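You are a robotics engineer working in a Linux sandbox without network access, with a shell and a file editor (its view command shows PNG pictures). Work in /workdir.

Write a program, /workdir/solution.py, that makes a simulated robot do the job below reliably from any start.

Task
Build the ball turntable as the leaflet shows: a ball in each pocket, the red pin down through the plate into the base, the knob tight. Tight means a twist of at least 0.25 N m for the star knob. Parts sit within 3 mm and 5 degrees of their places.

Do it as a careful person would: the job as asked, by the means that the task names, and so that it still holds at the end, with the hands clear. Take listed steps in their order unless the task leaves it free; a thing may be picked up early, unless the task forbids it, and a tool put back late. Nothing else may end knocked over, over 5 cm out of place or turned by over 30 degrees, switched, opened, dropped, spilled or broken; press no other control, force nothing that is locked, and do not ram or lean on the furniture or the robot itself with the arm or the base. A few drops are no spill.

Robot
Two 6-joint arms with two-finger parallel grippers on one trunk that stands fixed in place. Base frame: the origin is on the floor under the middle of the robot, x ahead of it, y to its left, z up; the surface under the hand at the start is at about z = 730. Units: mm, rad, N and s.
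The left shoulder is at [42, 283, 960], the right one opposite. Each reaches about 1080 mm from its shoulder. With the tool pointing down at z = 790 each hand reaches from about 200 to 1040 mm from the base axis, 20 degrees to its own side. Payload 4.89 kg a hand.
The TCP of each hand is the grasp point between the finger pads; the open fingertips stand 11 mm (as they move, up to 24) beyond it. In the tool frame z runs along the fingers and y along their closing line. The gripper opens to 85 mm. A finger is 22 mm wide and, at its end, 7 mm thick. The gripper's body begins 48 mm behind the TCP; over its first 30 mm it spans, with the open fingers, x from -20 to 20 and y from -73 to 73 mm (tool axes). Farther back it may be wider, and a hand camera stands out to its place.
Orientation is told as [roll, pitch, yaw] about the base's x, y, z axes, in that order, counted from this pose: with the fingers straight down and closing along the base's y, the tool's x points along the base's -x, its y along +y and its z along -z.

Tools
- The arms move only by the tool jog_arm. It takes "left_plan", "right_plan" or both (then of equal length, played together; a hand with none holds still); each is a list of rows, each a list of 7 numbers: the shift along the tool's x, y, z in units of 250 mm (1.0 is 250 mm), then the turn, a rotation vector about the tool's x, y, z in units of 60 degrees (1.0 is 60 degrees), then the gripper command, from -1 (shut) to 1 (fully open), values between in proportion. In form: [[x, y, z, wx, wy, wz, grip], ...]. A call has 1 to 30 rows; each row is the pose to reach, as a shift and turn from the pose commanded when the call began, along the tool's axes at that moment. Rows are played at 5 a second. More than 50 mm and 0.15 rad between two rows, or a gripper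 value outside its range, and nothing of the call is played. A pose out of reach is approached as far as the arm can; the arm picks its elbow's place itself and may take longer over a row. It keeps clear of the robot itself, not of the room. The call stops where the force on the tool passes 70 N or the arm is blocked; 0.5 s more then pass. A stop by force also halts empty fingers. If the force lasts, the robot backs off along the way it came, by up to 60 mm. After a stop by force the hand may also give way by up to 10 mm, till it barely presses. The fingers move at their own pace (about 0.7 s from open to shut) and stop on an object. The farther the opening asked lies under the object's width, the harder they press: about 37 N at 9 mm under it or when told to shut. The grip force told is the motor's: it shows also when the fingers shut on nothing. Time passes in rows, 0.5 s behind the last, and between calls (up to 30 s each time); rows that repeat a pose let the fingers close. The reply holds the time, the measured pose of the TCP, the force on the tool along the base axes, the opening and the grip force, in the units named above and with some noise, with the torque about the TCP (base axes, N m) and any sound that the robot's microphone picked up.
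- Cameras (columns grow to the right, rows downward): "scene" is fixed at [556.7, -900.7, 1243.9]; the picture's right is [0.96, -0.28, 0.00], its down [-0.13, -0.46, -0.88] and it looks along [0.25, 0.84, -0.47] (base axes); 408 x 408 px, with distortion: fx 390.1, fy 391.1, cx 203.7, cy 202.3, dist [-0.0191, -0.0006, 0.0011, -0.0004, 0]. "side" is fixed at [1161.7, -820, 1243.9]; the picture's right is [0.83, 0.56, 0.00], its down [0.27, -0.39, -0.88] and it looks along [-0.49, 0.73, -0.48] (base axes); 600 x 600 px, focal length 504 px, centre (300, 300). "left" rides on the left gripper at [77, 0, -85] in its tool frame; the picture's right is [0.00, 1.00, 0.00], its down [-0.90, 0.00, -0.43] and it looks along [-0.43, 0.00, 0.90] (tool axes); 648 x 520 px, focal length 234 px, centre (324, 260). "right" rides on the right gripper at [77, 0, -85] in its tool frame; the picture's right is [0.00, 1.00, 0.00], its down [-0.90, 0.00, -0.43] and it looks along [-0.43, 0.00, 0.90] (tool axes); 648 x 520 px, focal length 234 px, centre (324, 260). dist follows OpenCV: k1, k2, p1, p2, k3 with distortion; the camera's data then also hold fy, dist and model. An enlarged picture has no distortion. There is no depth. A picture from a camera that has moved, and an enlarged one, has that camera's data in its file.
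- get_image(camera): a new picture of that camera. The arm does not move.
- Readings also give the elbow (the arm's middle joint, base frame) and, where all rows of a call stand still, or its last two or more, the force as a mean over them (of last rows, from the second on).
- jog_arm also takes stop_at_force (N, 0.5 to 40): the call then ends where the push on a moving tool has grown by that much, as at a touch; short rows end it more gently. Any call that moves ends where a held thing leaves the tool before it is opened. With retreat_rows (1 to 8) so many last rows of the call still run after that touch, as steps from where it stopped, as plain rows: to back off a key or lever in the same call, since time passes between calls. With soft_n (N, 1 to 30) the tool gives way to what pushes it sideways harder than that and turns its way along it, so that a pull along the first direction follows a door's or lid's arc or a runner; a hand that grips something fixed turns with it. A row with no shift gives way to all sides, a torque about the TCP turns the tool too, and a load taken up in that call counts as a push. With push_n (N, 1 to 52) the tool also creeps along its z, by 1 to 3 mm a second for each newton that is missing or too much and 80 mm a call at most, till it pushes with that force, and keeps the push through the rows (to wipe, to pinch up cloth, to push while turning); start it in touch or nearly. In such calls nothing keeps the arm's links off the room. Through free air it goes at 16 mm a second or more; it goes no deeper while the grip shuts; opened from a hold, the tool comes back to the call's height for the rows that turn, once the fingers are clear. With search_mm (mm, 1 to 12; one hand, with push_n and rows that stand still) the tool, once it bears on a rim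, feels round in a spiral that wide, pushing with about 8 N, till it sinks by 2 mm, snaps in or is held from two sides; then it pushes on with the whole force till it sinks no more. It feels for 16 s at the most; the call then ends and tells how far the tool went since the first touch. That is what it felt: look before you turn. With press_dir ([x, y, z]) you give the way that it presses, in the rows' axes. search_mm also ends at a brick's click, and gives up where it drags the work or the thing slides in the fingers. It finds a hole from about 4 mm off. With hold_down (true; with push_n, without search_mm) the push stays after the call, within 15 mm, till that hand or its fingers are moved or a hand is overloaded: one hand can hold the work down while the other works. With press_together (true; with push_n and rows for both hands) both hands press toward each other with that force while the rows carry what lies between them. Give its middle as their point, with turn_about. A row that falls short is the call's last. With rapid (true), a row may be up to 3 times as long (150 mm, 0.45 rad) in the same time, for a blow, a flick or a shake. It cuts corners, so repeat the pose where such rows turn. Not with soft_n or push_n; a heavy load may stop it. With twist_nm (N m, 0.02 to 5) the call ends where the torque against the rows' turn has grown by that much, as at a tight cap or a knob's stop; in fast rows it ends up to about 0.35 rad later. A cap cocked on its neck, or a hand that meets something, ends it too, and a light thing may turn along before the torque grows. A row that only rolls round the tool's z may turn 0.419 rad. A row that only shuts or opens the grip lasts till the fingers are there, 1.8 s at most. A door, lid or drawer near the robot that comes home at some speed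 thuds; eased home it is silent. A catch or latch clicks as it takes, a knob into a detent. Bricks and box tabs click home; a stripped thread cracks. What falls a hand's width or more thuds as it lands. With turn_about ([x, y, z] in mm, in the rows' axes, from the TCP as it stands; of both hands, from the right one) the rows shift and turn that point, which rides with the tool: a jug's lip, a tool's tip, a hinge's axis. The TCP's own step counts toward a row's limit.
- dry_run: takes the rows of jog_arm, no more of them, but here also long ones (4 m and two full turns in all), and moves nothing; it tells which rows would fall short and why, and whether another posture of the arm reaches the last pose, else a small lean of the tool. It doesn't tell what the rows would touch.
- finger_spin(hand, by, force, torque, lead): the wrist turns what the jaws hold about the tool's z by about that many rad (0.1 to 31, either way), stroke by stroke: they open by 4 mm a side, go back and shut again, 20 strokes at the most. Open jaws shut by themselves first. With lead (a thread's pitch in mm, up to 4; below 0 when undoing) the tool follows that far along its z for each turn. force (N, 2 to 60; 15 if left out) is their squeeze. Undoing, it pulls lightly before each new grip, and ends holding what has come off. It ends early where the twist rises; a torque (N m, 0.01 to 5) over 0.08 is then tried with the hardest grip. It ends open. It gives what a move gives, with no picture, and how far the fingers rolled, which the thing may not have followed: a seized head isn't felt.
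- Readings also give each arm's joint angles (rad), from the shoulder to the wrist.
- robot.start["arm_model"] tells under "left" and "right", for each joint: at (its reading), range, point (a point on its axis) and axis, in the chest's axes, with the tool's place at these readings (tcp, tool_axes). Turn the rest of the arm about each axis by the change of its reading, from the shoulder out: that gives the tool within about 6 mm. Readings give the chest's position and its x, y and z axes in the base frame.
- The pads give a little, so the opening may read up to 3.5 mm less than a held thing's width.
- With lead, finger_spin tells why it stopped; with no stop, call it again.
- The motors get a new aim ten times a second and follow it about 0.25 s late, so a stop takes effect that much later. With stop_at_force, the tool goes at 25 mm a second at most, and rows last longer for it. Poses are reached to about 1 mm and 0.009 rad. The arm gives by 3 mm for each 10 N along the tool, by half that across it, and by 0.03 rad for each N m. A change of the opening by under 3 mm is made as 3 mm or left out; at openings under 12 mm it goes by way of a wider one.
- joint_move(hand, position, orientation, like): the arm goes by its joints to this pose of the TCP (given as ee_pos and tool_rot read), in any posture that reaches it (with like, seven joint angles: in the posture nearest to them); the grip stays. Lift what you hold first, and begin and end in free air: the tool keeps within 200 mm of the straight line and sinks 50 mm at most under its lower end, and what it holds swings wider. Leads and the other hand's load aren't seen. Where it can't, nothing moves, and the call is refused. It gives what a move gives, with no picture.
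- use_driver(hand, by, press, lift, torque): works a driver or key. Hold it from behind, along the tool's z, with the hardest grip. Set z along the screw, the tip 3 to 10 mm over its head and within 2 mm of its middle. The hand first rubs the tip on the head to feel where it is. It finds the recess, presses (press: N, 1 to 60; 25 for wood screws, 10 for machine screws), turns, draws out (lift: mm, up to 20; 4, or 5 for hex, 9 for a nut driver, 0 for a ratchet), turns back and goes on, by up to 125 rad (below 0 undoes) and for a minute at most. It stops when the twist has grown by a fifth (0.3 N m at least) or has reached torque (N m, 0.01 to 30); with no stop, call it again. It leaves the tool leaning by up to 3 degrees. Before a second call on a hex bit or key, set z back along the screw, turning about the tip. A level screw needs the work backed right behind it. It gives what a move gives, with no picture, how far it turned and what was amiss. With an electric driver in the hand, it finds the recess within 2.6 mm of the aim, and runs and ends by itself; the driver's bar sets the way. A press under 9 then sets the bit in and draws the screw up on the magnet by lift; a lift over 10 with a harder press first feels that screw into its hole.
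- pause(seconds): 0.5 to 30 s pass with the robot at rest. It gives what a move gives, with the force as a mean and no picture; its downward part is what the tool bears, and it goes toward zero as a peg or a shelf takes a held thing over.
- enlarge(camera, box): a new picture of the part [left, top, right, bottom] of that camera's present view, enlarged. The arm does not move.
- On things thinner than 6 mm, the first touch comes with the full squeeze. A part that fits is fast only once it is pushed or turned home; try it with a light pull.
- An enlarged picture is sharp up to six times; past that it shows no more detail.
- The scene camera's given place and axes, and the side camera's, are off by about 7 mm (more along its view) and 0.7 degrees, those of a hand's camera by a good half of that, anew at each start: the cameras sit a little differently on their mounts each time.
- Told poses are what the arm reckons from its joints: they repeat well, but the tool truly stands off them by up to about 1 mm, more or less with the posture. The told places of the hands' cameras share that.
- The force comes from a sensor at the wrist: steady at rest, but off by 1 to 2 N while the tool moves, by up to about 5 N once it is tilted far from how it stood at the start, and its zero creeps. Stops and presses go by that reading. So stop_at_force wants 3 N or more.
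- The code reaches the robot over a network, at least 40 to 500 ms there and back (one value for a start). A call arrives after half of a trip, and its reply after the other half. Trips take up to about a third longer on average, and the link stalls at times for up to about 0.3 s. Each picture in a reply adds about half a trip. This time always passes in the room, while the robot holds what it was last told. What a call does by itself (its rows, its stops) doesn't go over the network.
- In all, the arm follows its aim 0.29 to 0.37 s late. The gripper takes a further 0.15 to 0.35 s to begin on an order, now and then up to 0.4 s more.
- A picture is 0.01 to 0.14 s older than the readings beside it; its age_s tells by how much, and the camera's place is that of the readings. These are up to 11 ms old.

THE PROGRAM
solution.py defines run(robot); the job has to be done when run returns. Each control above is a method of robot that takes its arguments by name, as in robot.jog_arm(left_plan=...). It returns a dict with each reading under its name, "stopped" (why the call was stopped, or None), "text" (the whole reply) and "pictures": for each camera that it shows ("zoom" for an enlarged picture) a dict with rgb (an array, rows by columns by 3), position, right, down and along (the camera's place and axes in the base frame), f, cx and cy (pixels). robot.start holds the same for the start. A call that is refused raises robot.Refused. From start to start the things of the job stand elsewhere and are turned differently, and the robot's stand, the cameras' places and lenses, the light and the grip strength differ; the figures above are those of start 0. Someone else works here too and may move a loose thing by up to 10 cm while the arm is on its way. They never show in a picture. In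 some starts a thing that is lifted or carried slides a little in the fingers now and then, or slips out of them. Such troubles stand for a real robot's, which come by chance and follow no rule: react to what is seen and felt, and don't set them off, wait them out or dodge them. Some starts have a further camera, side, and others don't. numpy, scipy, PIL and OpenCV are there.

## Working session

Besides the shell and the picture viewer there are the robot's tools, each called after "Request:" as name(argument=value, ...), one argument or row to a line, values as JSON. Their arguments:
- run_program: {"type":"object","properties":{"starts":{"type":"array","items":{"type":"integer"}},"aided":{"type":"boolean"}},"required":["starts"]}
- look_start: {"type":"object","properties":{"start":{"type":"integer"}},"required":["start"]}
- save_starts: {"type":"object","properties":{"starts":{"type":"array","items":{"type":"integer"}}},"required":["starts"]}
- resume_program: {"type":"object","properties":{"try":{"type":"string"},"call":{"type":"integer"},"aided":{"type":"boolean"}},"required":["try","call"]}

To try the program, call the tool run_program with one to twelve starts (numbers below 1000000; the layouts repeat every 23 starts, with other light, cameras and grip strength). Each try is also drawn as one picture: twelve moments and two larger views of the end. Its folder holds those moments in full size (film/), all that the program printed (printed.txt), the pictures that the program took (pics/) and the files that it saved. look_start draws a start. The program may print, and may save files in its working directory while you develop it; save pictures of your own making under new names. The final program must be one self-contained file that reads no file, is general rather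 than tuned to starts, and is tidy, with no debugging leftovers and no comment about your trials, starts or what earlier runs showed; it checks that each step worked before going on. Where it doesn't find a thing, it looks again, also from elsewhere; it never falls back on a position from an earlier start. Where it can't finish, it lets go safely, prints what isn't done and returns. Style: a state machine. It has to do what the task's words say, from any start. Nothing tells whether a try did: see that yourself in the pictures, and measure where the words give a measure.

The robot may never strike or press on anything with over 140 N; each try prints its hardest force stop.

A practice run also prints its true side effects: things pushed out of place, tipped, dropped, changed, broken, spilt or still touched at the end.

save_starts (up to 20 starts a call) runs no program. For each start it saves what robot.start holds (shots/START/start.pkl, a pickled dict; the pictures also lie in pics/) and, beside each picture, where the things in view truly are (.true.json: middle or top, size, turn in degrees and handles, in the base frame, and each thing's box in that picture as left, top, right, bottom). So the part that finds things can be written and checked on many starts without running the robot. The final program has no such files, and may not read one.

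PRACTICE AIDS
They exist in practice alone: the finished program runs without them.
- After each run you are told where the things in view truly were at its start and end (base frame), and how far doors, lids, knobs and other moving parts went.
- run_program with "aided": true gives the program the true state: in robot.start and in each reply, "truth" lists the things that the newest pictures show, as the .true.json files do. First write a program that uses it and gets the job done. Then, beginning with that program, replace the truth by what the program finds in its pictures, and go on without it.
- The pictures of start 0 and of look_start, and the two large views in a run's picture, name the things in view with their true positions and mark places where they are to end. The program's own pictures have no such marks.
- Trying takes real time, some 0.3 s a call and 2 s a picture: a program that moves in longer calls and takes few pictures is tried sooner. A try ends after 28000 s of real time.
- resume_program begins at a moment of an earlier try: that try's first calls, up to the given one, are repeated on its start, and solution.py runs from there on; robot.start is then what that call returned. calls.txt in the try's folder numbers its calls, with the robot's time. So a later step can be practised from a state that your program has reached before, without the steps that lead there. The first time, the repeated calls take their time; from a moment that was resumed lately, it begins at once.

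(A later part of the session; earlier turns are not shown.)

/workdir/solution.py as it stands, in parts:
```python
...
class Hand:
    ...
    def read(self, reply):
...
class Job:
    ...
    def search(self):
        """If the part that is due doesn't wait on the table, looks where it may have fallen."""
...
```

Request:
run_program(
  starts=[1012,1013,1014,1015,1016,1017,1018,1019,1020,1021,1022],
)

```text
start 1012: the program ran to its end; ended at 759 s after 352 calls; force stops 0; side effects: none; picture: runs/041_start1012/film.png
truly, at the start (base frame, mm): ball cage middle [707.0, 87.0, 739.0], turned 8.0 degrees; steel ball middle [599.0, -295.0, 740.0], turned -1.0 degrees; steel ball middle [706.0, -27.0, 740.0], turned 142.0 degrees; steel ball middle [781.0, -413.0, 740.0], turned -150.0 degrees; steel ball middle [632.0, -116.0, 740.0], turned 65.0 degrees; steel ball middle [660.0, -158.0, 740.0], turned -80.0 degrees; steel ball middle [763.0, -458.0, 740.0], turned 72.0 degrees; steel ball middle [929.0, -398.0, 740.0], turned -89.0 degrees; steel ball middle [845.0, -378.0, 740.0], turned -158.0 degrees; turntable plate middle [879.0, 107.0, 742.0], turned 79.0 degrees; thrust washer middle [978.0, -214.0, 748.0], turned 19.0 degrees; index pin middle [947.0, -331.0, 759.0], turned 84.0 degrees; star knob middle [997.0, -59.0, 743.0], turned -117.0 degrees; ball holder middle [770.0, -268.0, 735.0], turned -90.0 degrees
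truly, at the end (base frame, mm): ball cage middle [850.0, -93.0, 759.0], turned -83.0 degrees; steel ball middle [892.0, -88.0, 759.0], turned -136.0 degrees; steel ball middle [855.0, -133.0, 759.0], turned 53.0 degrees; steel ball middle [818.0, -67.0, 759.0], turned 154.0 degrees; steel ball middle [883.0, -119.0, 759.0], turned 39.0 degrees; steel ball middle [825.0, -125.0, 759.0], turned -96.0 degrees; steel ball middle [846.0, -52.0, 759.0], turned 82.0 degrees; steel ball middle [876.0, -61.0, 759.0], turned 169.0 degrees; steel ball middle [810.0, -97.0, 759.0], turned -180.0 degrees; turntable plate middle [851.0, -93.0, 781.0], turned -91.0 degrees; thrust washer middle [850.0, -93.0, 795.0], turned 72.0 degrees; index pin middle [786.0, -92.0, 769.0], turned 99.0 degrees; star knob middle [850.0, -93.0, 810.0], turned 138.0 degrees; ball holder middle [770.0, -268.0, 735.0], turned -90.0 degrees
The turntable is built.

start 1013: the program ran to its end; ended at 643 s after 330 calls; force stops 0; side effects: none; picture: runs/041_start1013/film.png
truly, at the start (base frame, mm): ball cage middle [661.0, 116.0, 739.0], turned 24.0 degrees; steel ball middle [744.0, -374.0, 740.0], turned 76.0 degrees; steel ball middle [622.0, -262.0, 740.0], turned -10.0 degrees; steel ball middle [734.0, -70.0, 740.0], turned -67.0 degrees; steel ball middle [918.0, -404.0, 740.0], turned -156.0 degrees; steel ball middle [991.0, -89.0, 740.0], turned 154.0 degrees; steel ball middle [696.0, -372.0, 740.0], turned 85.0 degrees; steel ball middle [837.0, -389.0, 740.0], turned 37.0 degrees; steel ball middle [855.0, -434.0, 740.0], turned -118.0 degrees; turntable plate middle [903.0, 109.0, 742.0], turned -12.0 degrees; thrust washer middle [958.0, -209.0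, 748.0], turned -2.0 degrees; index pin middle [742.0, -423.0, 759.0], turned 15.0 degrees; star knob middle [666.0, -24.0, 743.0], turned -80.0 degrees; ball holder middle [771.0, -261.0, 735.0], turned -93.0 degrees; pin block middle [957.0, -239.0, 745.0], turned -92.0 degrees; turntable base middle [850.0, -92.0, 768.0], turned -90.0 degrees
truly, at the end (base frame, mm): ball cage middle [850.0, -93.0, 759.0], turned -27.0 degrees; steel ball middle [869.0, -56.0, 759.0], turned 68.0 degrees; steel ball middle [889.0, -80.0, 759.0], turned 5.0 degrees; steel ball middle [887.0, -111.0, 759.0], turned 43.0 degrees; steel ball middle [837.0, -53.0, 759.0], turned 22.0 degrees; steel ball middle [863.0, -132.0, 759.0], turned 173.0 degrees; steel ball middle [831.0, -128.0, 759.0], turned 38.0 degrees; steel ball middle [811.0, -105.0, 759.0], turned 23.0 degrees; steel ball middle [814.0, -75.0, 759.0], turned 17.0 degrees; turntable plate middle [850.0, -93.0, 781.0], turned -91.0 degrees; thrust washer middle [850.0, -92.0, 795.0], turned -48.0 degrees; index pin middle [785.0, -92.0, 770.0], turned 40.0 degrees; star knob middle [850.0, -93.0, 810.0], turned -143.0 degrees; ball holder middle [771.0, -261.0, 735.0], turned -93.0 degrees
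The turntable is built.

start 1014: the program ran to its end; ended at 657 s after 310 calls; force stops 0; side effects: none; picture: runs/041_start1014/film.png
truly, at the start (base frame, mm): ball cage middle [682.0, 279.0, 739.0], turned 71.0 degrees; steel ball middle [995.0, -235.0, 740.0], turned 37.0 degrees; steel ball middle [704.0, 61.0, 740.0], turned 174.0 degrees; steel ball middle [636.0, 126.0, 740.0], turned -114.0 degrees; steel ball middle [741.0, 20.0, 740.0], turned -127.0 degrees; steel ball middle [1012.0, -36.0, 740.0], turned 123.0 degrees; steel ball middle [793.0, -277.0, 740.0], turned -41.0 degrees; steel ball middle [1002.0, 4.0, 740.0], turned 113.0 degrees; steel ball middle [1009.0, -161.0, 740.0], turned -33.0 degrees; turntable plate middle [919.0, 241.0, 742.0], turned -102.0 degrees; thrust washer middle [920.0, -102.0, 748.0], turned -5.0 degrees; index pin middle [703.0, -210.0, 759.0], turned 39.0 degrees; star knob middle [669.0, -11.0, 743.0], turned -59.0 degrees; ball holder middle [770.0, -117.0, 735.0], turned -90.0 degrees
truly, at the end (base frame, mm): ball cage middle [851.0, 57.0, 759.0], turned 65.0 degrees; steel ball middle [814.0, 74.0, 759.0], turned 27.0 degrees; steel ball middle [888.0, 40.0, 759.0], turned 146.0 degrees; steel ball middle [889.0, 71.0, 759.0], turned -125.0 degrees; steel ball middle [868.0, 95.0, 759.0], turned -175.0 degrees; steel ball middle [836.0, 95.0, 759.0], turned 155.0 degrees; steel ball middle [813.0, 43.0, 759.0], turned 18.0 degrees; steel ball middle [865.0, 18.0, 759.0], turned 69.0 degrees; steel ball middle [834.0, 20.0, 759.0], turned 15.0 degrees; turntable plate middle [850.0, 57.0, 781.0], turned -91.0 degrees; thrust washer middle [850.0, 57.0, 795.0], turned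 -28.0 degrees; index pin middle [785.0, 58.0, 769.0], turned 51.0 degrees; star knob middle [850.0, 58.0, 810.0], turned -132.0 degrees
The turntable is built.

start 1015: the program ran to its end; ended at 691 s after 323 calls; force stops 0; side effects: none; picture: runs/041_start1015/film.png
truly, at the start (base frame, mm): ball cage middle [651.0, 128.0, 739.0], turned -169.0 degrees; steel ball middle [672.0, -113.0, 740.0], turned 62.0 degrees; steel ball middle [758.0, -324.0, 740.0], turned -127.0 degrees; steel ball middle [648.0, -26.0, 740.0], turned 53.0 degrees; steel ball middle [624.0, -108.0, 740.0], turned -46.0 degrees; steel ball middle [936.0, -336.0, 740.0], turned -55.0 degrees; steel ball middle [972.0, -20.0, 740.0], turned -45.0 degrees; steel ball middle [638.0, -202.0, 740.0], turned 23.0 degrees; steel ball middle [853.0, -399.0, 740.0], turned -17.0 degrees; turntable plate middle [853.0, 141.0, 742.0], turned -175.0 degrees; thrust washer middle [907.0, -191.0, 748.0], turned 5.0 degrees; index pin middle [969.0, -124.0, 759.0], turned 62.0 degrees; star knob middle [716.0, -51.0, 743.0], turned 126.0 degrees; ball holder middle [770.0, -218.0, 735.0], turned -90.0 degrees; pin block middle [910.0, -221.0, 745.0], turned -85.0 degrees; turntable base middle [850.0, -42.0, 768.0], turned -90.0 degrees
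truly, at the end (base frame, mm): ball cage middle [850.0, -43.0, 759.0], turned -138.0 degrees; steel ball middle [823.0, -13.0, 759.0], turned -139.0 degrees; steel ball middle [809.0, -41.0, 759.0], turned 71.0 degrees; steel ball middle [851.0, -2.0, 759.0], turned 24.0 degrees; steel ball middle [891.0, -45.0, 759.0], turned -77.0 degrees; steel ball middle [847.0, -85.0, 759.0], turned 160.0 degrees; steel ball middle [880.0, -15.0, 759.0], turned 103.0 degrees; steel ball middle [877.0, -73.0, 759.0], turned 156.0 degrees; steel ball middle [819.0, -70.0, 759.0], turned -11.0 degrees; turntable plate middle [850.0, -44.0, 781.0], turned -92.0 degrees; thrust washer middle [850.0, -43.0, 795.0], turned 75.0 degrees; index pin middle [785.0, -42.0, 769.0], turned 62.0 degrees; star knob middle [850.0, -43.0, 810.0], turned 58.0 degrees; ball holder middle [770.0, -218.0, 735.0], turned -90.0 degrees
The turntable is built.

start 1016: the program ran to its end; ended at 687 s after 321 calls; force stops 0; side effects: none; picture: runs/041_start1016/film.png
truly, at the start (base frame, mm): ball cage middle [663.0, 51.0, 739.0], turned 65.0 degrees; steel ball middle [657.0, -91.0, 740.0], turned 60.0 degrees; steel ball middle [829.0, -378.0, 740.0], turned -4.0 degrees; steel ball middle [976.0, -169.0, 740.0], turned 20.0 degrees; steel ball middle [974.0, -309.0, 740.0], turned 174.0 degrees; steel ball middle [745.0, -125.0, 740.0], turned -92.0 degrees; steel ball middle [706.0, -385.0, 740.0], turned -143.0 degrees; steel ball middle [665.0, -131.0, 740.0], turned -9.0 degrees; steel ball middle [1014.0, -370.0, 740.0], turned 114.0 degrees; turntable plate middle [863.0, 106.0, 742.0], turned 110.0 degrees; thrust washer middle [922.0, -268.0,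 748.0], turned -9.0 degrees; index pin middle [988.0, -59.0, 759.0], turned 143.0 degrees; star knob middle [899.0, -410.0, 743.0], turned 139.0 degrees; ball holder middle [770.0, -268.0, 735.0], turned -90.0 degrees; turntable base middle [850.0, -92.0, 768.0], turned -90.0 degrees; pin block middle [918.0, -297.0, 745.0], turned -99.0 degrees
truly, at the end (base frame, mm): ball cage middle [849.0, -92.0, 759.0], turned 130.0 degrees; steel ball middle [853.0, -52.0, 759.0], turned 103.0 degrees; steel ball middle [818.0, -119.0, 759.0], turned 79.0 degrees; steel ball middle [890.0, -95.0, 759.0], turned 155.0 degrees; steel ball middle [809.0, -89.0, 759.0], turned -141.0 degrees; steel ball middle [880.0, -66.0, 759.0], turned -102.0 degrees; steel ball middle [846.0, -134.0, 759.0], turned 1.0 degrees; steel ball middle [823.0, -61.0, 759.0], turned 131.0 degrees; steel ball middle [877.0, -124.0, 759.0], turned -139.0 degrees; turntable plate middle [850.0, -93.0, 781.0], turned -90.0 degrees; thrust washer middle [850.0, -93.0, 795.0], turned -32.0 degrees; index pin middle [785.0, -93.0, 769.0], turned 117.0 degrees; star knob middle [850.0, -93.0, 810.0], turned 95.0 degrees; ball holder middle [770.0, -268.0, 735.0], turned -90.0 degrees
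The turntable is built.

start 1017: the program ran to its end; ended at 675 s after 320 calls; force stops 0; side effects: none; picture: runs/041_start1017/film.png
truly, at the start (base frame, mm): ball cage middle [663.0, 19.0, 739.0], turned 112.0 degrees; steel ball middle [828.0, -419.0, 740.0], turned -171.0 degrees; steel ball middle [689.0, -413.0, 740.0], turned 33.0 degrees; steel ball middle [684.0, -102.0, 740.0], turned 123.0 degrees; steel ball middle [682.0, -152.0, 740.0], turned -154.0 degrees; steel ball middle [701.0, -352.0, 740.0], turned 55.0 degrees; steel ball middle [797.0, -367.0, 740.0], turned -150.0 degrees; steel ball middle [995.0, -342.0, 740.0], turned -76.0 degrees; steel ball middle [630.0, -358.0, 740.0], turned -130.0 degrees; turntable plate middle [895.0, 98.0, 742.0], turned -65.0 degrees; thrust washer middle [918.0, -223.0, 748.0], turned 8.0 degrees; index pin middle [964.0, -143.0, 759.0], turned 166.0 degrees; star knob middle [596.0, -249.0, 743.0], turned 53.0 degrees; ball holder middle [770.0, -268.0, 735.0], turned -90.0 degrees; turntable base middle [850.0, -92.0, 768.0], turned -90.0 degrees; brown work shorts middle [910.0, -674.0, 755.0], its own corners (two of the hem, then the upper outer ends) [[939.0, -750.0, 731.0], [945.0, -609.0, 731.0], [915.0, -636.0, 763.0], [928.0, -675.0, 740.0]], the middle of its top edge [948.0, -571.0, 741.0], 25% lying open
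truly, at the end (base frame, mm): ball cage middle [850.0, -93.0, 759.0], turned 92.0 degrees; steel ball middle [810.0, -94.0, 759.0], turned 131.0 degrees; steel ball middle [820.0, -65.0, 759.0], turned 49.0 degrees; steel ball middle [892.0, -91.0, 759.0], turned 121.0 degrees; steel ball middle [880.0, -120.0, 759.0], turned 130.0 degrees; steel ball middle [852.0, -134.0, 759.0], turned 122.0 degrees; steel ball middle [823.0, -123.0, 759.0], turned -137.0 degrees; steel ball middle [878.0, -62.0, 759.0], turned 10.0 degrees; steel ball middle [848.0, -52.0, 759.0], turned -154.0 degrees; turntable plate middle [850.0, -93.0, 781.0], turned -91.0 degrees; thrust washer middle [850.0, -93.0, 795.0], turned -45.0 degrees; index pin middle [785.0, -92.0, 769.0], turned 171.0 degrees; star knob middle [850.0, -92.0, 810.0], turned 7.0 degrees; ball holder middle [770.0, -268.0, 735.0], turned -90.0 degrees
The turntable is built.

start 1018: the program ran to its end; ended at 721 s after 359 calls; force stops 0; side effects: none; picture: runs/041_start1018/film.png
truly, at the start (base frame, mm): ball cage middle [714.0, 151.0, 739.0], turned -177.0 degrees; steel ball middle [980.0, -154.0, 740.0], turned -20.0 degrees; steel ball middle [732.0, 42.0, 740.0], turned 119.0 degrees; steel ball middle [629.0, -199.0, 740.0], turned 30.0 degrees; steel ball middle [976.0, -35.0, 740.0], turned -176.0 degrees; steel ball middle [904.0, -351.0, 740.0], turned -151.0 degrees; steel ball middle [928.0, -149.0, 740.0], turned -107.0 degrees; steel ball middle [1002.0, -361.0, 740.0], turned 155.0 degrees; steel ball middle [1041.0, -253.0, 740.0], turned -149.0 degrees; turntable plate middle [900.0, 167.0, 742.0], turned 19.0 degrees; thrust washer middle [910.0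, -220.0, 748.0], turned 8.0 degrees; index pin middle [778.0, -325.0, 759.0], turned 103.0 degrees; star knob middle [644.0, 24.0, 743.0], turned -16.0 degrees; ball holder middle [770.0, -218.0, 735.0], turned -90.0 degrees; pin block middle [914.0, -249.0, 745.0], turned -82.0 degrees; turntable base middle [850.0, -42.0, 768.0], turned -90.0 degrees
truly, at the end (base frame, mm): ball cage middle [851.0, -43.0, 759.0], turned 130.0 degrees; steel ball middle [883.0, -17.0, 759.0], turned -158.0 degrees; steel ball middle [877.0, -74.0, 759.0], turned -140.0 degrees; steel ball middle [819.0, -69.0, 759.0], turned 112.0 degrees; steel ball middle [891.0, -46.0, 759.0], turned -174.0 degrees; steel ball middle [809.0, -39.0, 759.0], turned 156.0 degrees; steel ball middle [847.0, -84.0, 759.0], turned -111.0 degrees; steel ball middle [825.0, -10.0, 759.0], turned 90.0 degrees; steel ball middle [855.0, -2.0, 759.0], turned 27.0 degrees; turntable plate middle [850.0, -42.0, 781.0], turned -89.0 degrees; thrust washer middle [850.0, -42.0, 795.0], turned -36.0 degrees; index pin middle [786.0, -43.0, 769.0], turned 118.0 degrees; star knob middle [850.0, -42.0, 810.0], turned -82.0 degrees; ball holder middle [770.0, -218.0, 735.0], turned -90.0 degrees
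take: the knob is not where it was
The turntable is built.

start 1019: the program ran to its end; ended at 599 s after 299 calls; force stops 0; side effects: none; picture: runs/041_start1019/film.png
truly, at the start (base frame, mm): ball cage middle [680.0, 213.0, 739.0], turned 83.0 degrees; steel ball middle [986.0, 93.0, 740.0], turned 121.0 degrees; steel ball middle [915.0, -86.0, 740.0], turned 31.0 degrees; steel ball middle [628.0, 7.0, 740.0], turned -137.0 degrees; steel ball middle [644.0, -47.0, 740.0], turned 65.0 degrees; steel ball middle [987.0, -161.0, 740.0], turned -46.0 degrees; steel ball middle [911.0, -134.0, 740.0], turned 3.0 degrees; steel ball middle [835.0, -209.0, 740.0], turned -43.0 degrees; steel ball middle [979.0, -225.0, 740.0], turned 173.0 degrees; turntable plate middle [905.0, 255.0, 742.0], turned -74.0 degrees; thrust washer middle [964.0, -18.0, 748.0], turned 0.0 degrees; index pin middle [709.0, -2.0, 759.0], turned -41.0 degrees; star knob middle [689.0, 94.0, 743.0], turned -68.0 degrees; ball holder middle [770.0, -117.0, 735.0], turned -90.0 degrees
truly, at the end (base frame, mm): ball cage middle [851.0, 58.0, 759.0], turned 73.0 degrees; steel ball middle [891.0, 46.0, 759.0], turned 115.0 degrees; steel ball middle [862.0, 97.0, 759.0], turned 123.0 degrees; steel ball middle [887.0, 77.0, 759.0], turned -56.0 degrees; steel ball middle [870.0, 22.0, 759.0], turned -8.0 degrees; steel ball middle [831.0, 94.0, 759.0], turned -86.0 degrees; steel ball middle [839.0, 18.0, 759.0], turned 22.0 degrees; steel ball middle [815.0, 37.0, 759.0], turned -47.0 degrees; steel ball middle [812.0, 68.0, 759.0], turned 88.0 degrees; turntable plate middle [850.0, 57.0, 781.0], turned -92.0 degrees; thrust washer middle [850.0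, 57.0, 795.0], turned -57.0 degrees; index pin middle [786.0, 58.0, 769.0], turned -37.0 degrees; star knob middle [850.0, 58.0, 810.0], turned -115.0 degrees
The turntable is built.

start 1020: the program ran to its end; ended at 786 s after 359 calls; force stops 0; side effects: none; picture: runs/041_start1020/film.png
truly, at the start (base frame, mm): ball cage middle [697.0, 151.0, 739.0], turned 88.0 degrees; steel ball middle [857.0, -262.0, 740.0], turned 140.0 degrees; steel ball middle [667.0, -257.0, 740.0], turned 63.0 degrees; steel ball middle [892.0, -204.0, 740.0], turned 59.0 degrees; steel ball middle [688.0, 34.0, 740.0], turned 53.0 degrees; steel ball middle [987.0, -135.0, 740.0], turned 107.0 degrees; steel ball middle [664.0, -13.0, 740.0], turned -86.0 degrees; steel ball middle [747.0, -23.0, 740.0], turned 17.0 degrees; steel ball middle [978.0, -56.0, 740.0], turned 2.0 degrees; turntable plate middle [880.0, 253.0, 742.0], turned -64.0 degrees; thrust washer middle [911.0, -88.0, 748.0], turned 14.0 degrees; index pin middle [896.0, -277.0, 759.0], turned 16.0 degrees; star knob middle [607.0, 12.0, 743.0], turned -118.0 degrees; ball holder middle [770.0, -117.0, 735.0], turned -90.0 degrees; pin block middle [918.0, -117.0, 745.0], turned -76.0 degrees; turntable base middle [850.0, 58.0, 768.0], turned -90.0 degrees
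truly, at the end (base frame, mm): ball cage middle [850.0, 57.0, 759.0], turned 79.0 degrees; steel ball middle [811.0, 65.0, 759.0], turned -163.0 degrees; steel ball middle [816.0, 34.0, 759.0], turned 65.0 degrees; steel ball middle [827.0, 91.0, 759.0], turned 46.0 degrees; steel ball middle [890.0, 49.0, 759.0], turned 53.0 degrees; steel ball middle [884.0, 80.0, 759.0], turned 4.0 degrees; steel ball middle [873.0, 24.0, 759.0], turned -41.0 degrees; steel ball middle [858.0, 97.0, 759.0], turned 58.0 degrees; turntable plate middle [850.0, 57.0, 781.0], turned -90.0 degrees; thrust washer middle [850.0, 57.0, 795.0], turned 93.0 degrees; index pin middle [785.0, 57.0, 769.0], turned 46.0 degrees; star knob middle [850.0, 57.0, 810.0], turned -148.0 degrees
take: the knob is not where it was
The turntable is built.

start 1021: the program ran to its end; ended at 679 s after 319 calls; force stops 0; side effects: none; picture: runs/041_start1021/film.png
truly, at the start (base frame, mm): ball cage middle [674.0, 182.0, 739.0], turned 5.0 degrees; steel ball middle [727.0, 14.0, 740.0], turned -7.0 degrees; steel ball middle [748.0, -311.0, 740.0], turned 15.0 degrees; steel ball middle [659.0, -15.0, 740.0], turned 148.0 degrees; steel ball middle [636.0, -305.0, 740.0], turned -68.0 degrees; steel ball middle [623.0, -198.0, 740.0], turned 46.0 degrees; steel ball middle [911.0, -145.0, 740.0], turned 127.0 degrees; steel ball middle [836.0, -324.0, 740.0], turned 120.0 degrees; steel ball middle [811.0, -277.0, 740.0], turned -133.0 degrees; turntable plate middle [851.0, 146.0, 742.0], turned -16.0 degrees; thrust washer middle [933.0, -210.0, 748.0], turned -1.0 degrees; index pin middle [778.0, -353.0, 759.0], turned 88.0 degrees; star knob middle [711.0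, 76.0, 743.0], turned 6.0 degrees; ball holder middle [770.0, -218.0, 735.0], turned -90.0 degrees; turntable base middle [850.0, -42.0, 768.0], turned -90.0 degrees
truly, at the end (base frame, mm): ball cage middle [851.0, -43.0, 759.0], turned -39.0 degrees; steel ball middle [883.0, -68.0, 759.0], turned -31.0 degrees; steel ball middle [810.0, -47.0, 759.0], turned 3.0 degrees; steel ball middle [892.0, -38.0, 759.0], turned -147.0 degrees; steel ball middle [846.0, -2.0, 759.0], turned -65.0 degrees; steel ball middle [876.0, -10.0, 759.0], turned 149.0 degrees; steel ball middle [856.0, -83.0, 759.0], turned 29.0 degrees; steel ball middle [819.0, -17.0, 759.0], turned 133.0 degrees; steel ball middle [826.0, -75.0, 759.0], turned -82.0 degrees; turntable plate middle [850.0, -42.0, 781.0], turned -91.0 degrees; thrust washer middle [850.0, -42.0, 795.0], turned -36.0 degrees; index pin middle [786.0, -42.0, 769.0], turned 117.0 degrees; star knob middle [850.0, -43.0, 810.0], turned -58.0 degrees; ball holder middle [770.0, -218.0, 735.0], turned -90.0 degrees
The turntable is built.

start 1022: the program ran to its end; ended at 668 s after 320 calls; force stops 0; side effects: none; picture: runs/041_start1022/film.png
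truly, at the start (base frame, mm): ball cage middle [711.0, 165.0, 739.0], turned 16.0 degrees; steel ball middle [718.0, -133.0, 740.0], turned -11.0 degrees; steel ball middle [755.0, -432.0, 740.0], turned -109.0 degrees; steel ball middle [699.0, -365.0, 740.0], turned 162.0 degrees; steel ball middle [767.0, -376.0, 740.0], turned 157.0 degrees; steel ball middle [710.0, -32.0, 740.0], turned -176.0 degrees; steel ball middle [860.0, -367.0, 740.0], turned 10.0 degrees; steel ball middle [746.0, 21.0, 740.0], turned -133.0 degrees; steel ball middle [947.0, -380.0, 740.0], turned -169.0 degrees; turntable plate middle [904.0, 107.0, 742.0], turned 53.0 degrees; thrust washer middle [939.0, -229.0, 748.0], turned 23.0 degrees; index pin middle [694.0, -178.0, 759.0], turned -131.0 degrees; star knob middle [647.0, -75.0, 743.0], turned 128.0 degrees; ball holder middle [770.0, -268.0, 735.0], turned -90.0 degrees; pin block middle [951.0, -256.0, 745.0], turned -67.0 degrees; turntable base middle [850.0, -92.0, 768.0], turned -90.0 degrees
truly, at the end (base frame, mm): ball cage middle [851.0, -93.0, 759.0], turned -72.0 degrees; steel ball middle [833.0, -130.0, 759.0], turned 98.0 degrees; steel ball middle [838.0, -54.0, 759.0], turned -64.0 degrees; steel ball middle [811.0, -106.0, 759.0], turned -156.0 degrees; steel ball middle [869.0, -57.0, 759.0], turned 51.0 degrees; steel ball middle [887.0, -111.0, 759.0], turned 147.0 degrees; steel ball middle [889.0, -80.0, 759.0], turned 174.0 degrees; steel ball middle [864.0, -132.0, 759.0], turned 103.0 degrees; steel ball middle [814.0, -74.0, 759.0], turned 148.0 degrees; turntable plate middle [850.0, -93.0, 781.0], turned -90.0 degrees; thrust washer middle [850.0, -92.0, 795.0], turned 87.0 degrees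; index pin middle [786.0, -93.0, 769.0], turned -135.0 degrees; star knob middle [850.0, -93.0, 810.0], turned 68.0 degrees; ball holder middle [770.0, -268.0, 735.0], turned -90.0 degrees
The turntable is built.
```

```bash
cd /workdir
python3 - <<'E'
import glob,json,numpy as np
from PIL import Image, ImageDraw
def sheet(run,lo,hi,out,cols=8,w=240):
    fs=[f for f in sorted(glob.glob(f'runs/{run}/pics/*_zoom.png')) if lo<=int(f.split('/')[-1][:3])<=hi]
    h=int(w*520/648); m=Image.new('RGB',(w*cols,h*((len(fs)+cols-1)//cols)))
    for k,f in enumerate(fs):
        i=Image.open(f).convert('RGB').resize((w,h),Image.LANCZOS); ImageDraw.Draw(i).text((3,3),f.split('/')[-1][:3],fill='yellow'); m.paste(i,((k%cols)*w,(k//cols)*h))
    m.save(out); print(out,len(fs),m.size)
sheet('041_start1020',175,225,'/tmp/s1020.png',6)
sheet('040_start1005',265,375,'/tmp/s1005.png',8,200)
E
```

```text
/tmp/s1020.png 13 (1440, 576)
/tmp/s1005.png 36 (1600, 800)
```

View /tmp/s1020.png

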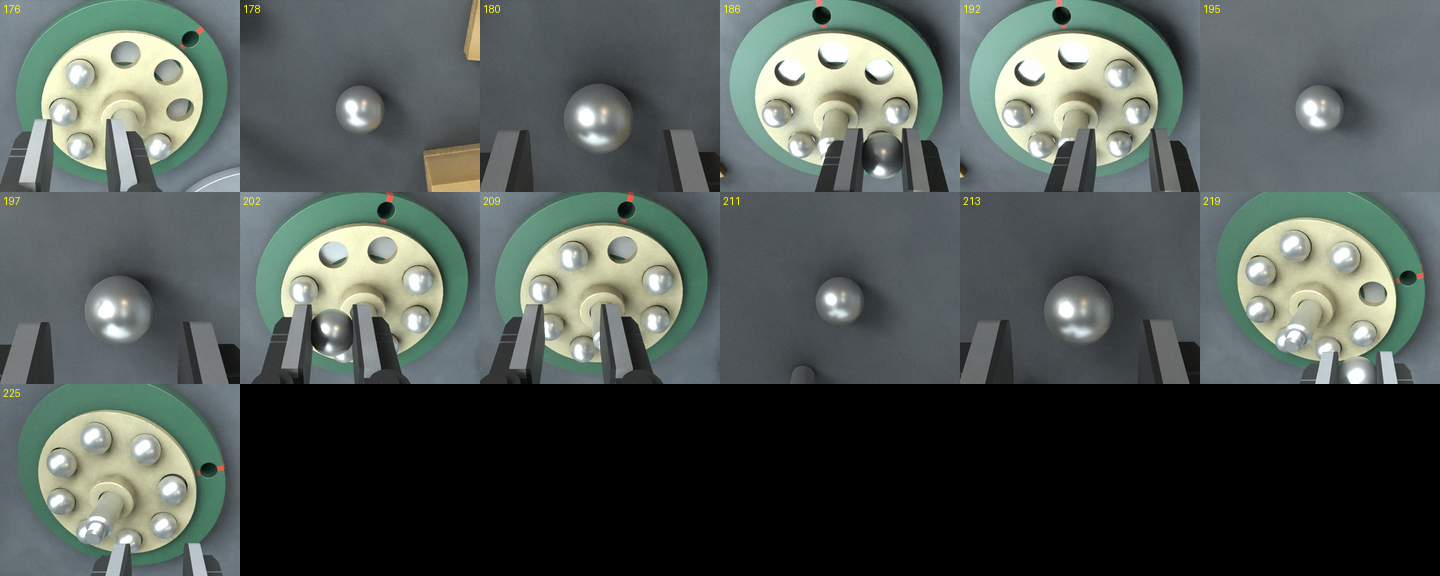

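View /tmp/s1005.png

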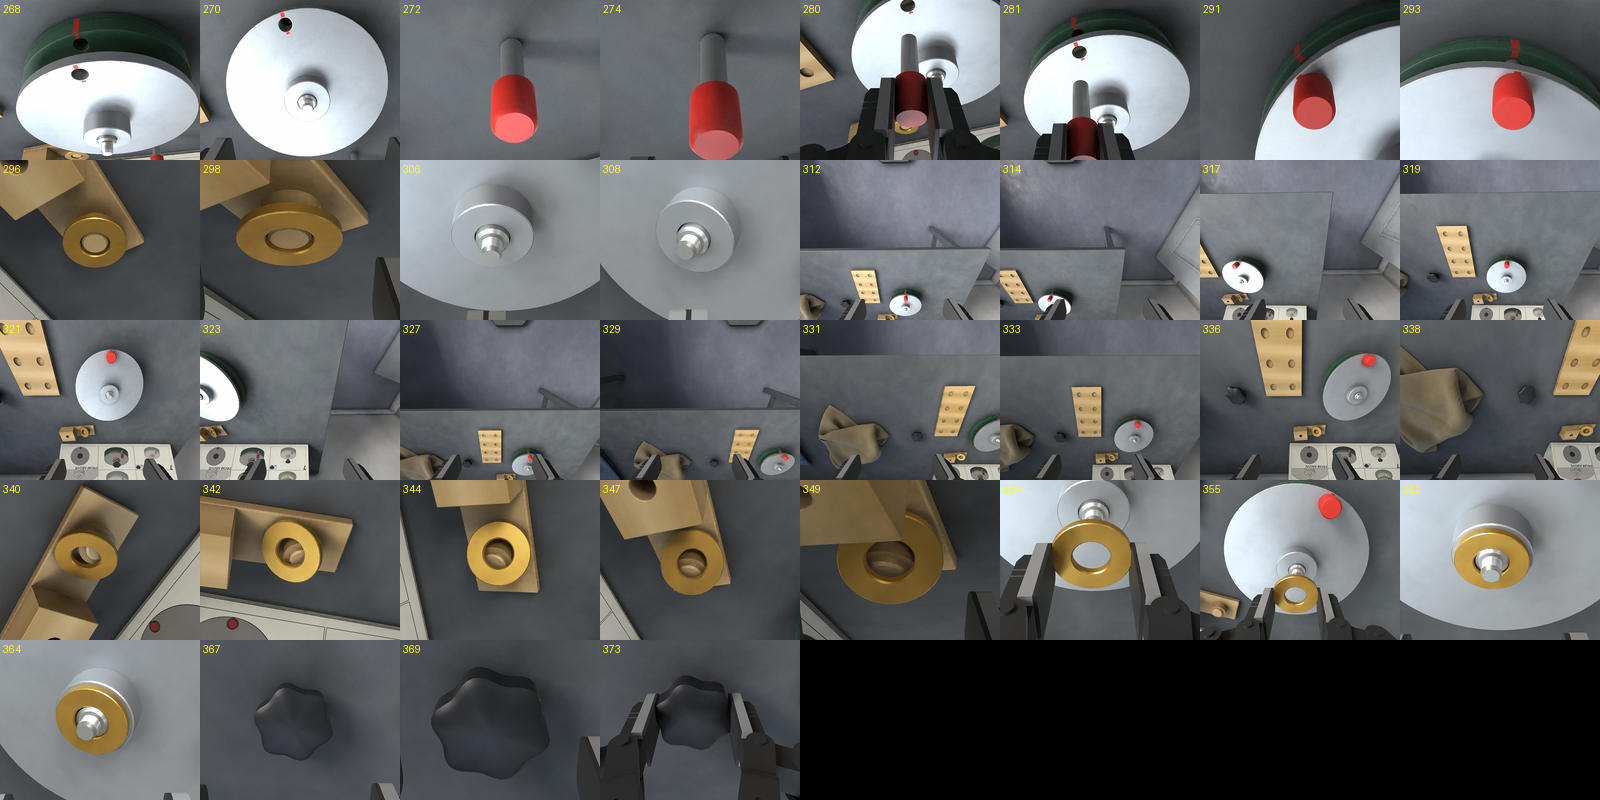

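```bash
cd /workdir && python3 - <<'E'
import glob
from PIL import Image, ImageDraw
def sheet(run,lo,hi,out,cols=8,w=240):
    fs=[f for f in sorted(glob.glob(f'runs/{run}/pics/*_zoom.png')) if lo<=int(f.split('/')[-1][:3])<=hi]
    h=int(w*520/648); m=Image.new('RGB',(w*cols,h*((len(fs)+cols-1)//cols)))
    for k,f in enumerate(fs):
        i=Image.open(f).convert('RGB').resize((w,h),Image.LANCZOS); ImageDraw.Draw(i).text((3,3),f.split('/')[-1][:3],fill='yellow'); m.paste(i,((k%cols)*w,(k//cols)*h))
    m.save(out); print(out,len(fs),m.size)
sheet('041_start1020',226,252,'/tmp/s1020.png',4,360)
sheet('040_start1005',367,440,'/tmp/s1005.png',8,190)
E
sed -n '366,385p' runs/040_start1005/calls.txt | tr '\n' ';'
```

```text
/tmp/s1020.png 7 (1440, 576)
/tmp/s1005.png 26 (1520, 608)
366 727.3 s enlarge;367 729.4 s pause;368 731.1 s jog_arm;369 732.7 s jog_arm;370 735.8 s jog_arm;371 736.1 s enlarge;372 739.2 s jog_arm;373 739.6 s enlarge;374 742.2 s jog_arm;375 745.0 s jog_arm;376 745.4 s enlarge;377 748.0 s jog_arm;378 748.4 s enlarge;379 750.7 s jog_arm;380 751.1 s enlarge;381 753.8 s jog_arm;382 754.2 s enlarge;383 756.4 s jog_arm;384 756.8 s enlarge;385 759.4 s jog_arm;
```

View /tmp/s1020.png

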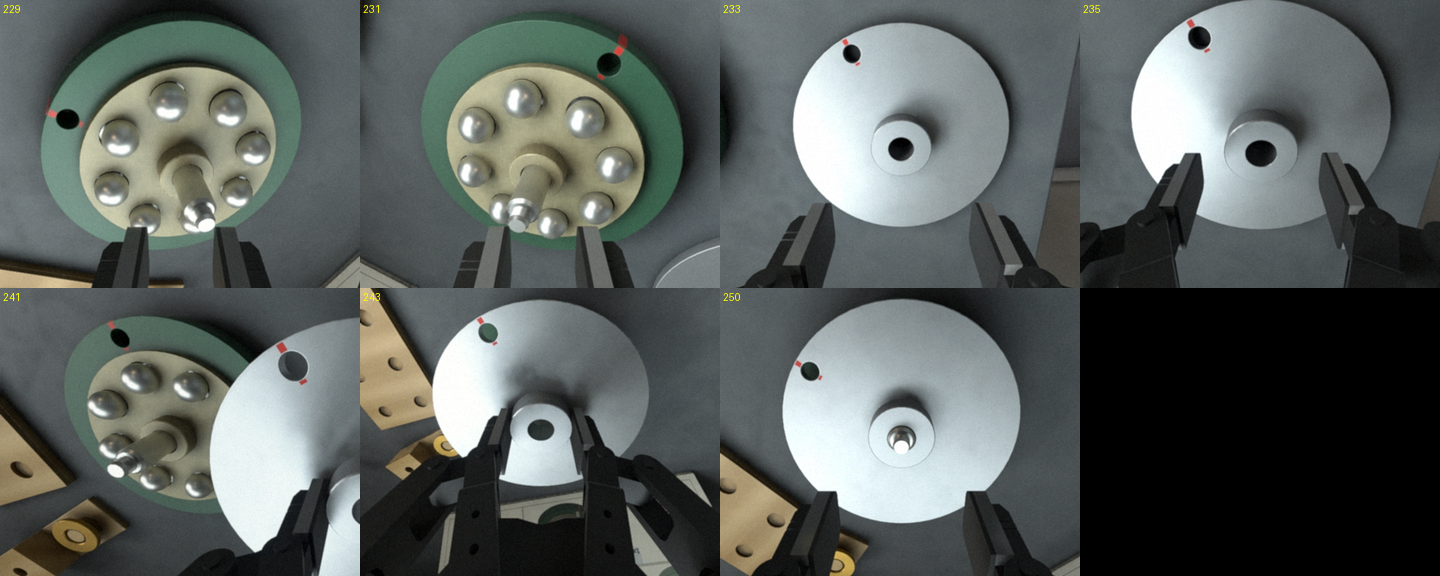

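View /tmp/s1005.png

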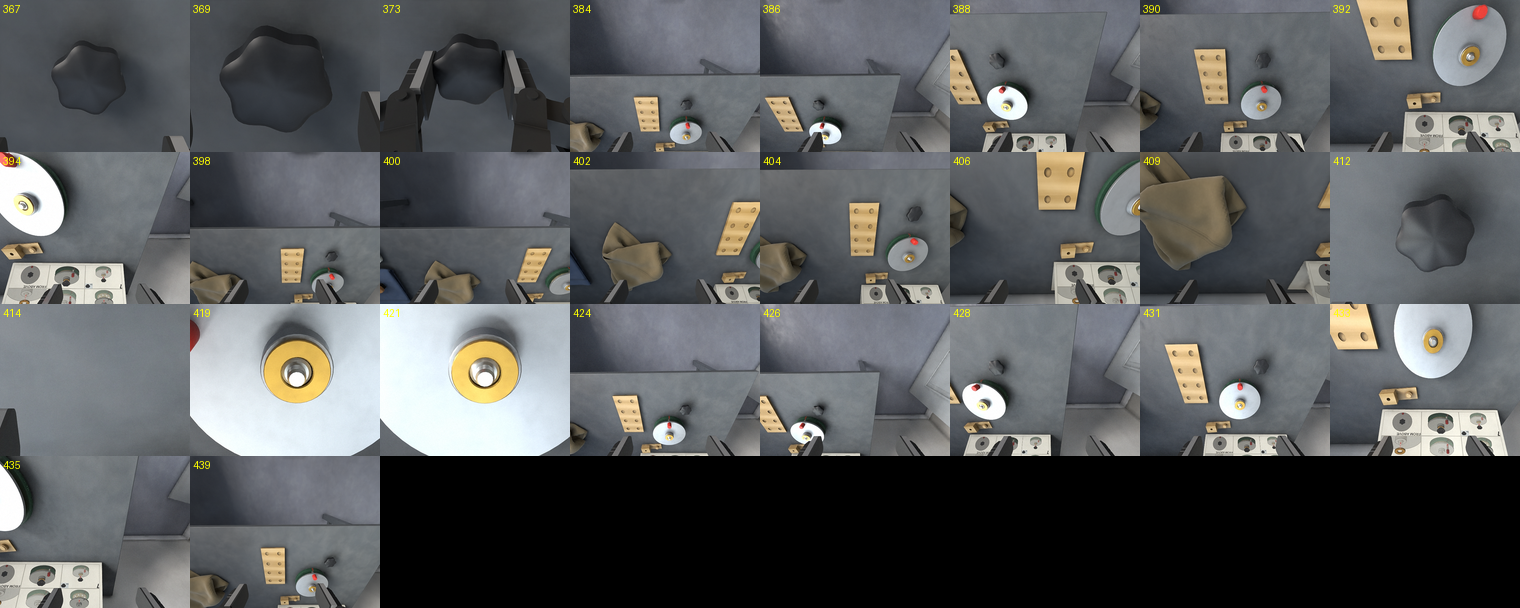

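```bash
cd /workdir && md5sum solution.py runs/040_start1000/solution.py runs/041_start1022/solution.py && python3 - <<'E'
import ast,re,collections
s=open('solution.py').read(); t=ast.parse(s)
print('long lines',sum(len(l)>100 for l in s.splitlines()))
words=collections.Counter(re.findall(r'[A-Za-z_]\w*',s))
names={n.name for n in ast.walk(t) if isinstance(n,(ast.FunctionDef,ast.ClassDef))}|{n.id for n in ast.walk(t) if isinstance(n,ast.Name) and isinstance(n.ctx,ast.Store)}
print('used once',sorted(n for n in names if words[n]==1))
print([l.strip() for l in s.splitlines() if re.search(r'truth|pickle|\bopen\(|imwrite|debug|trial|TODO|start \d|earlier run',l)])
print([l.strip() for l in s.splitlines() if 'print(' in l])
E
```

```text
9206ea1ca2cc5313687dc999ac4fb8c1  solution.py
9206ea1ca2cc5313687dc999ac4fb8c1  runs/040_start1000/solution.py
9206ea1ca2cc5313687dc999ac4fb8c1  runs/041_start1022/solution.py
long lines 0
used once ['__matmul__']
[]
['print(f"{state.__name__}: {trouble}")', 'print("The turntable is built.")', 'print("Not done: " + ", ".join(names).replace("_", " "))', 'print(f"The hands stay where they are: {trouble}")']
```

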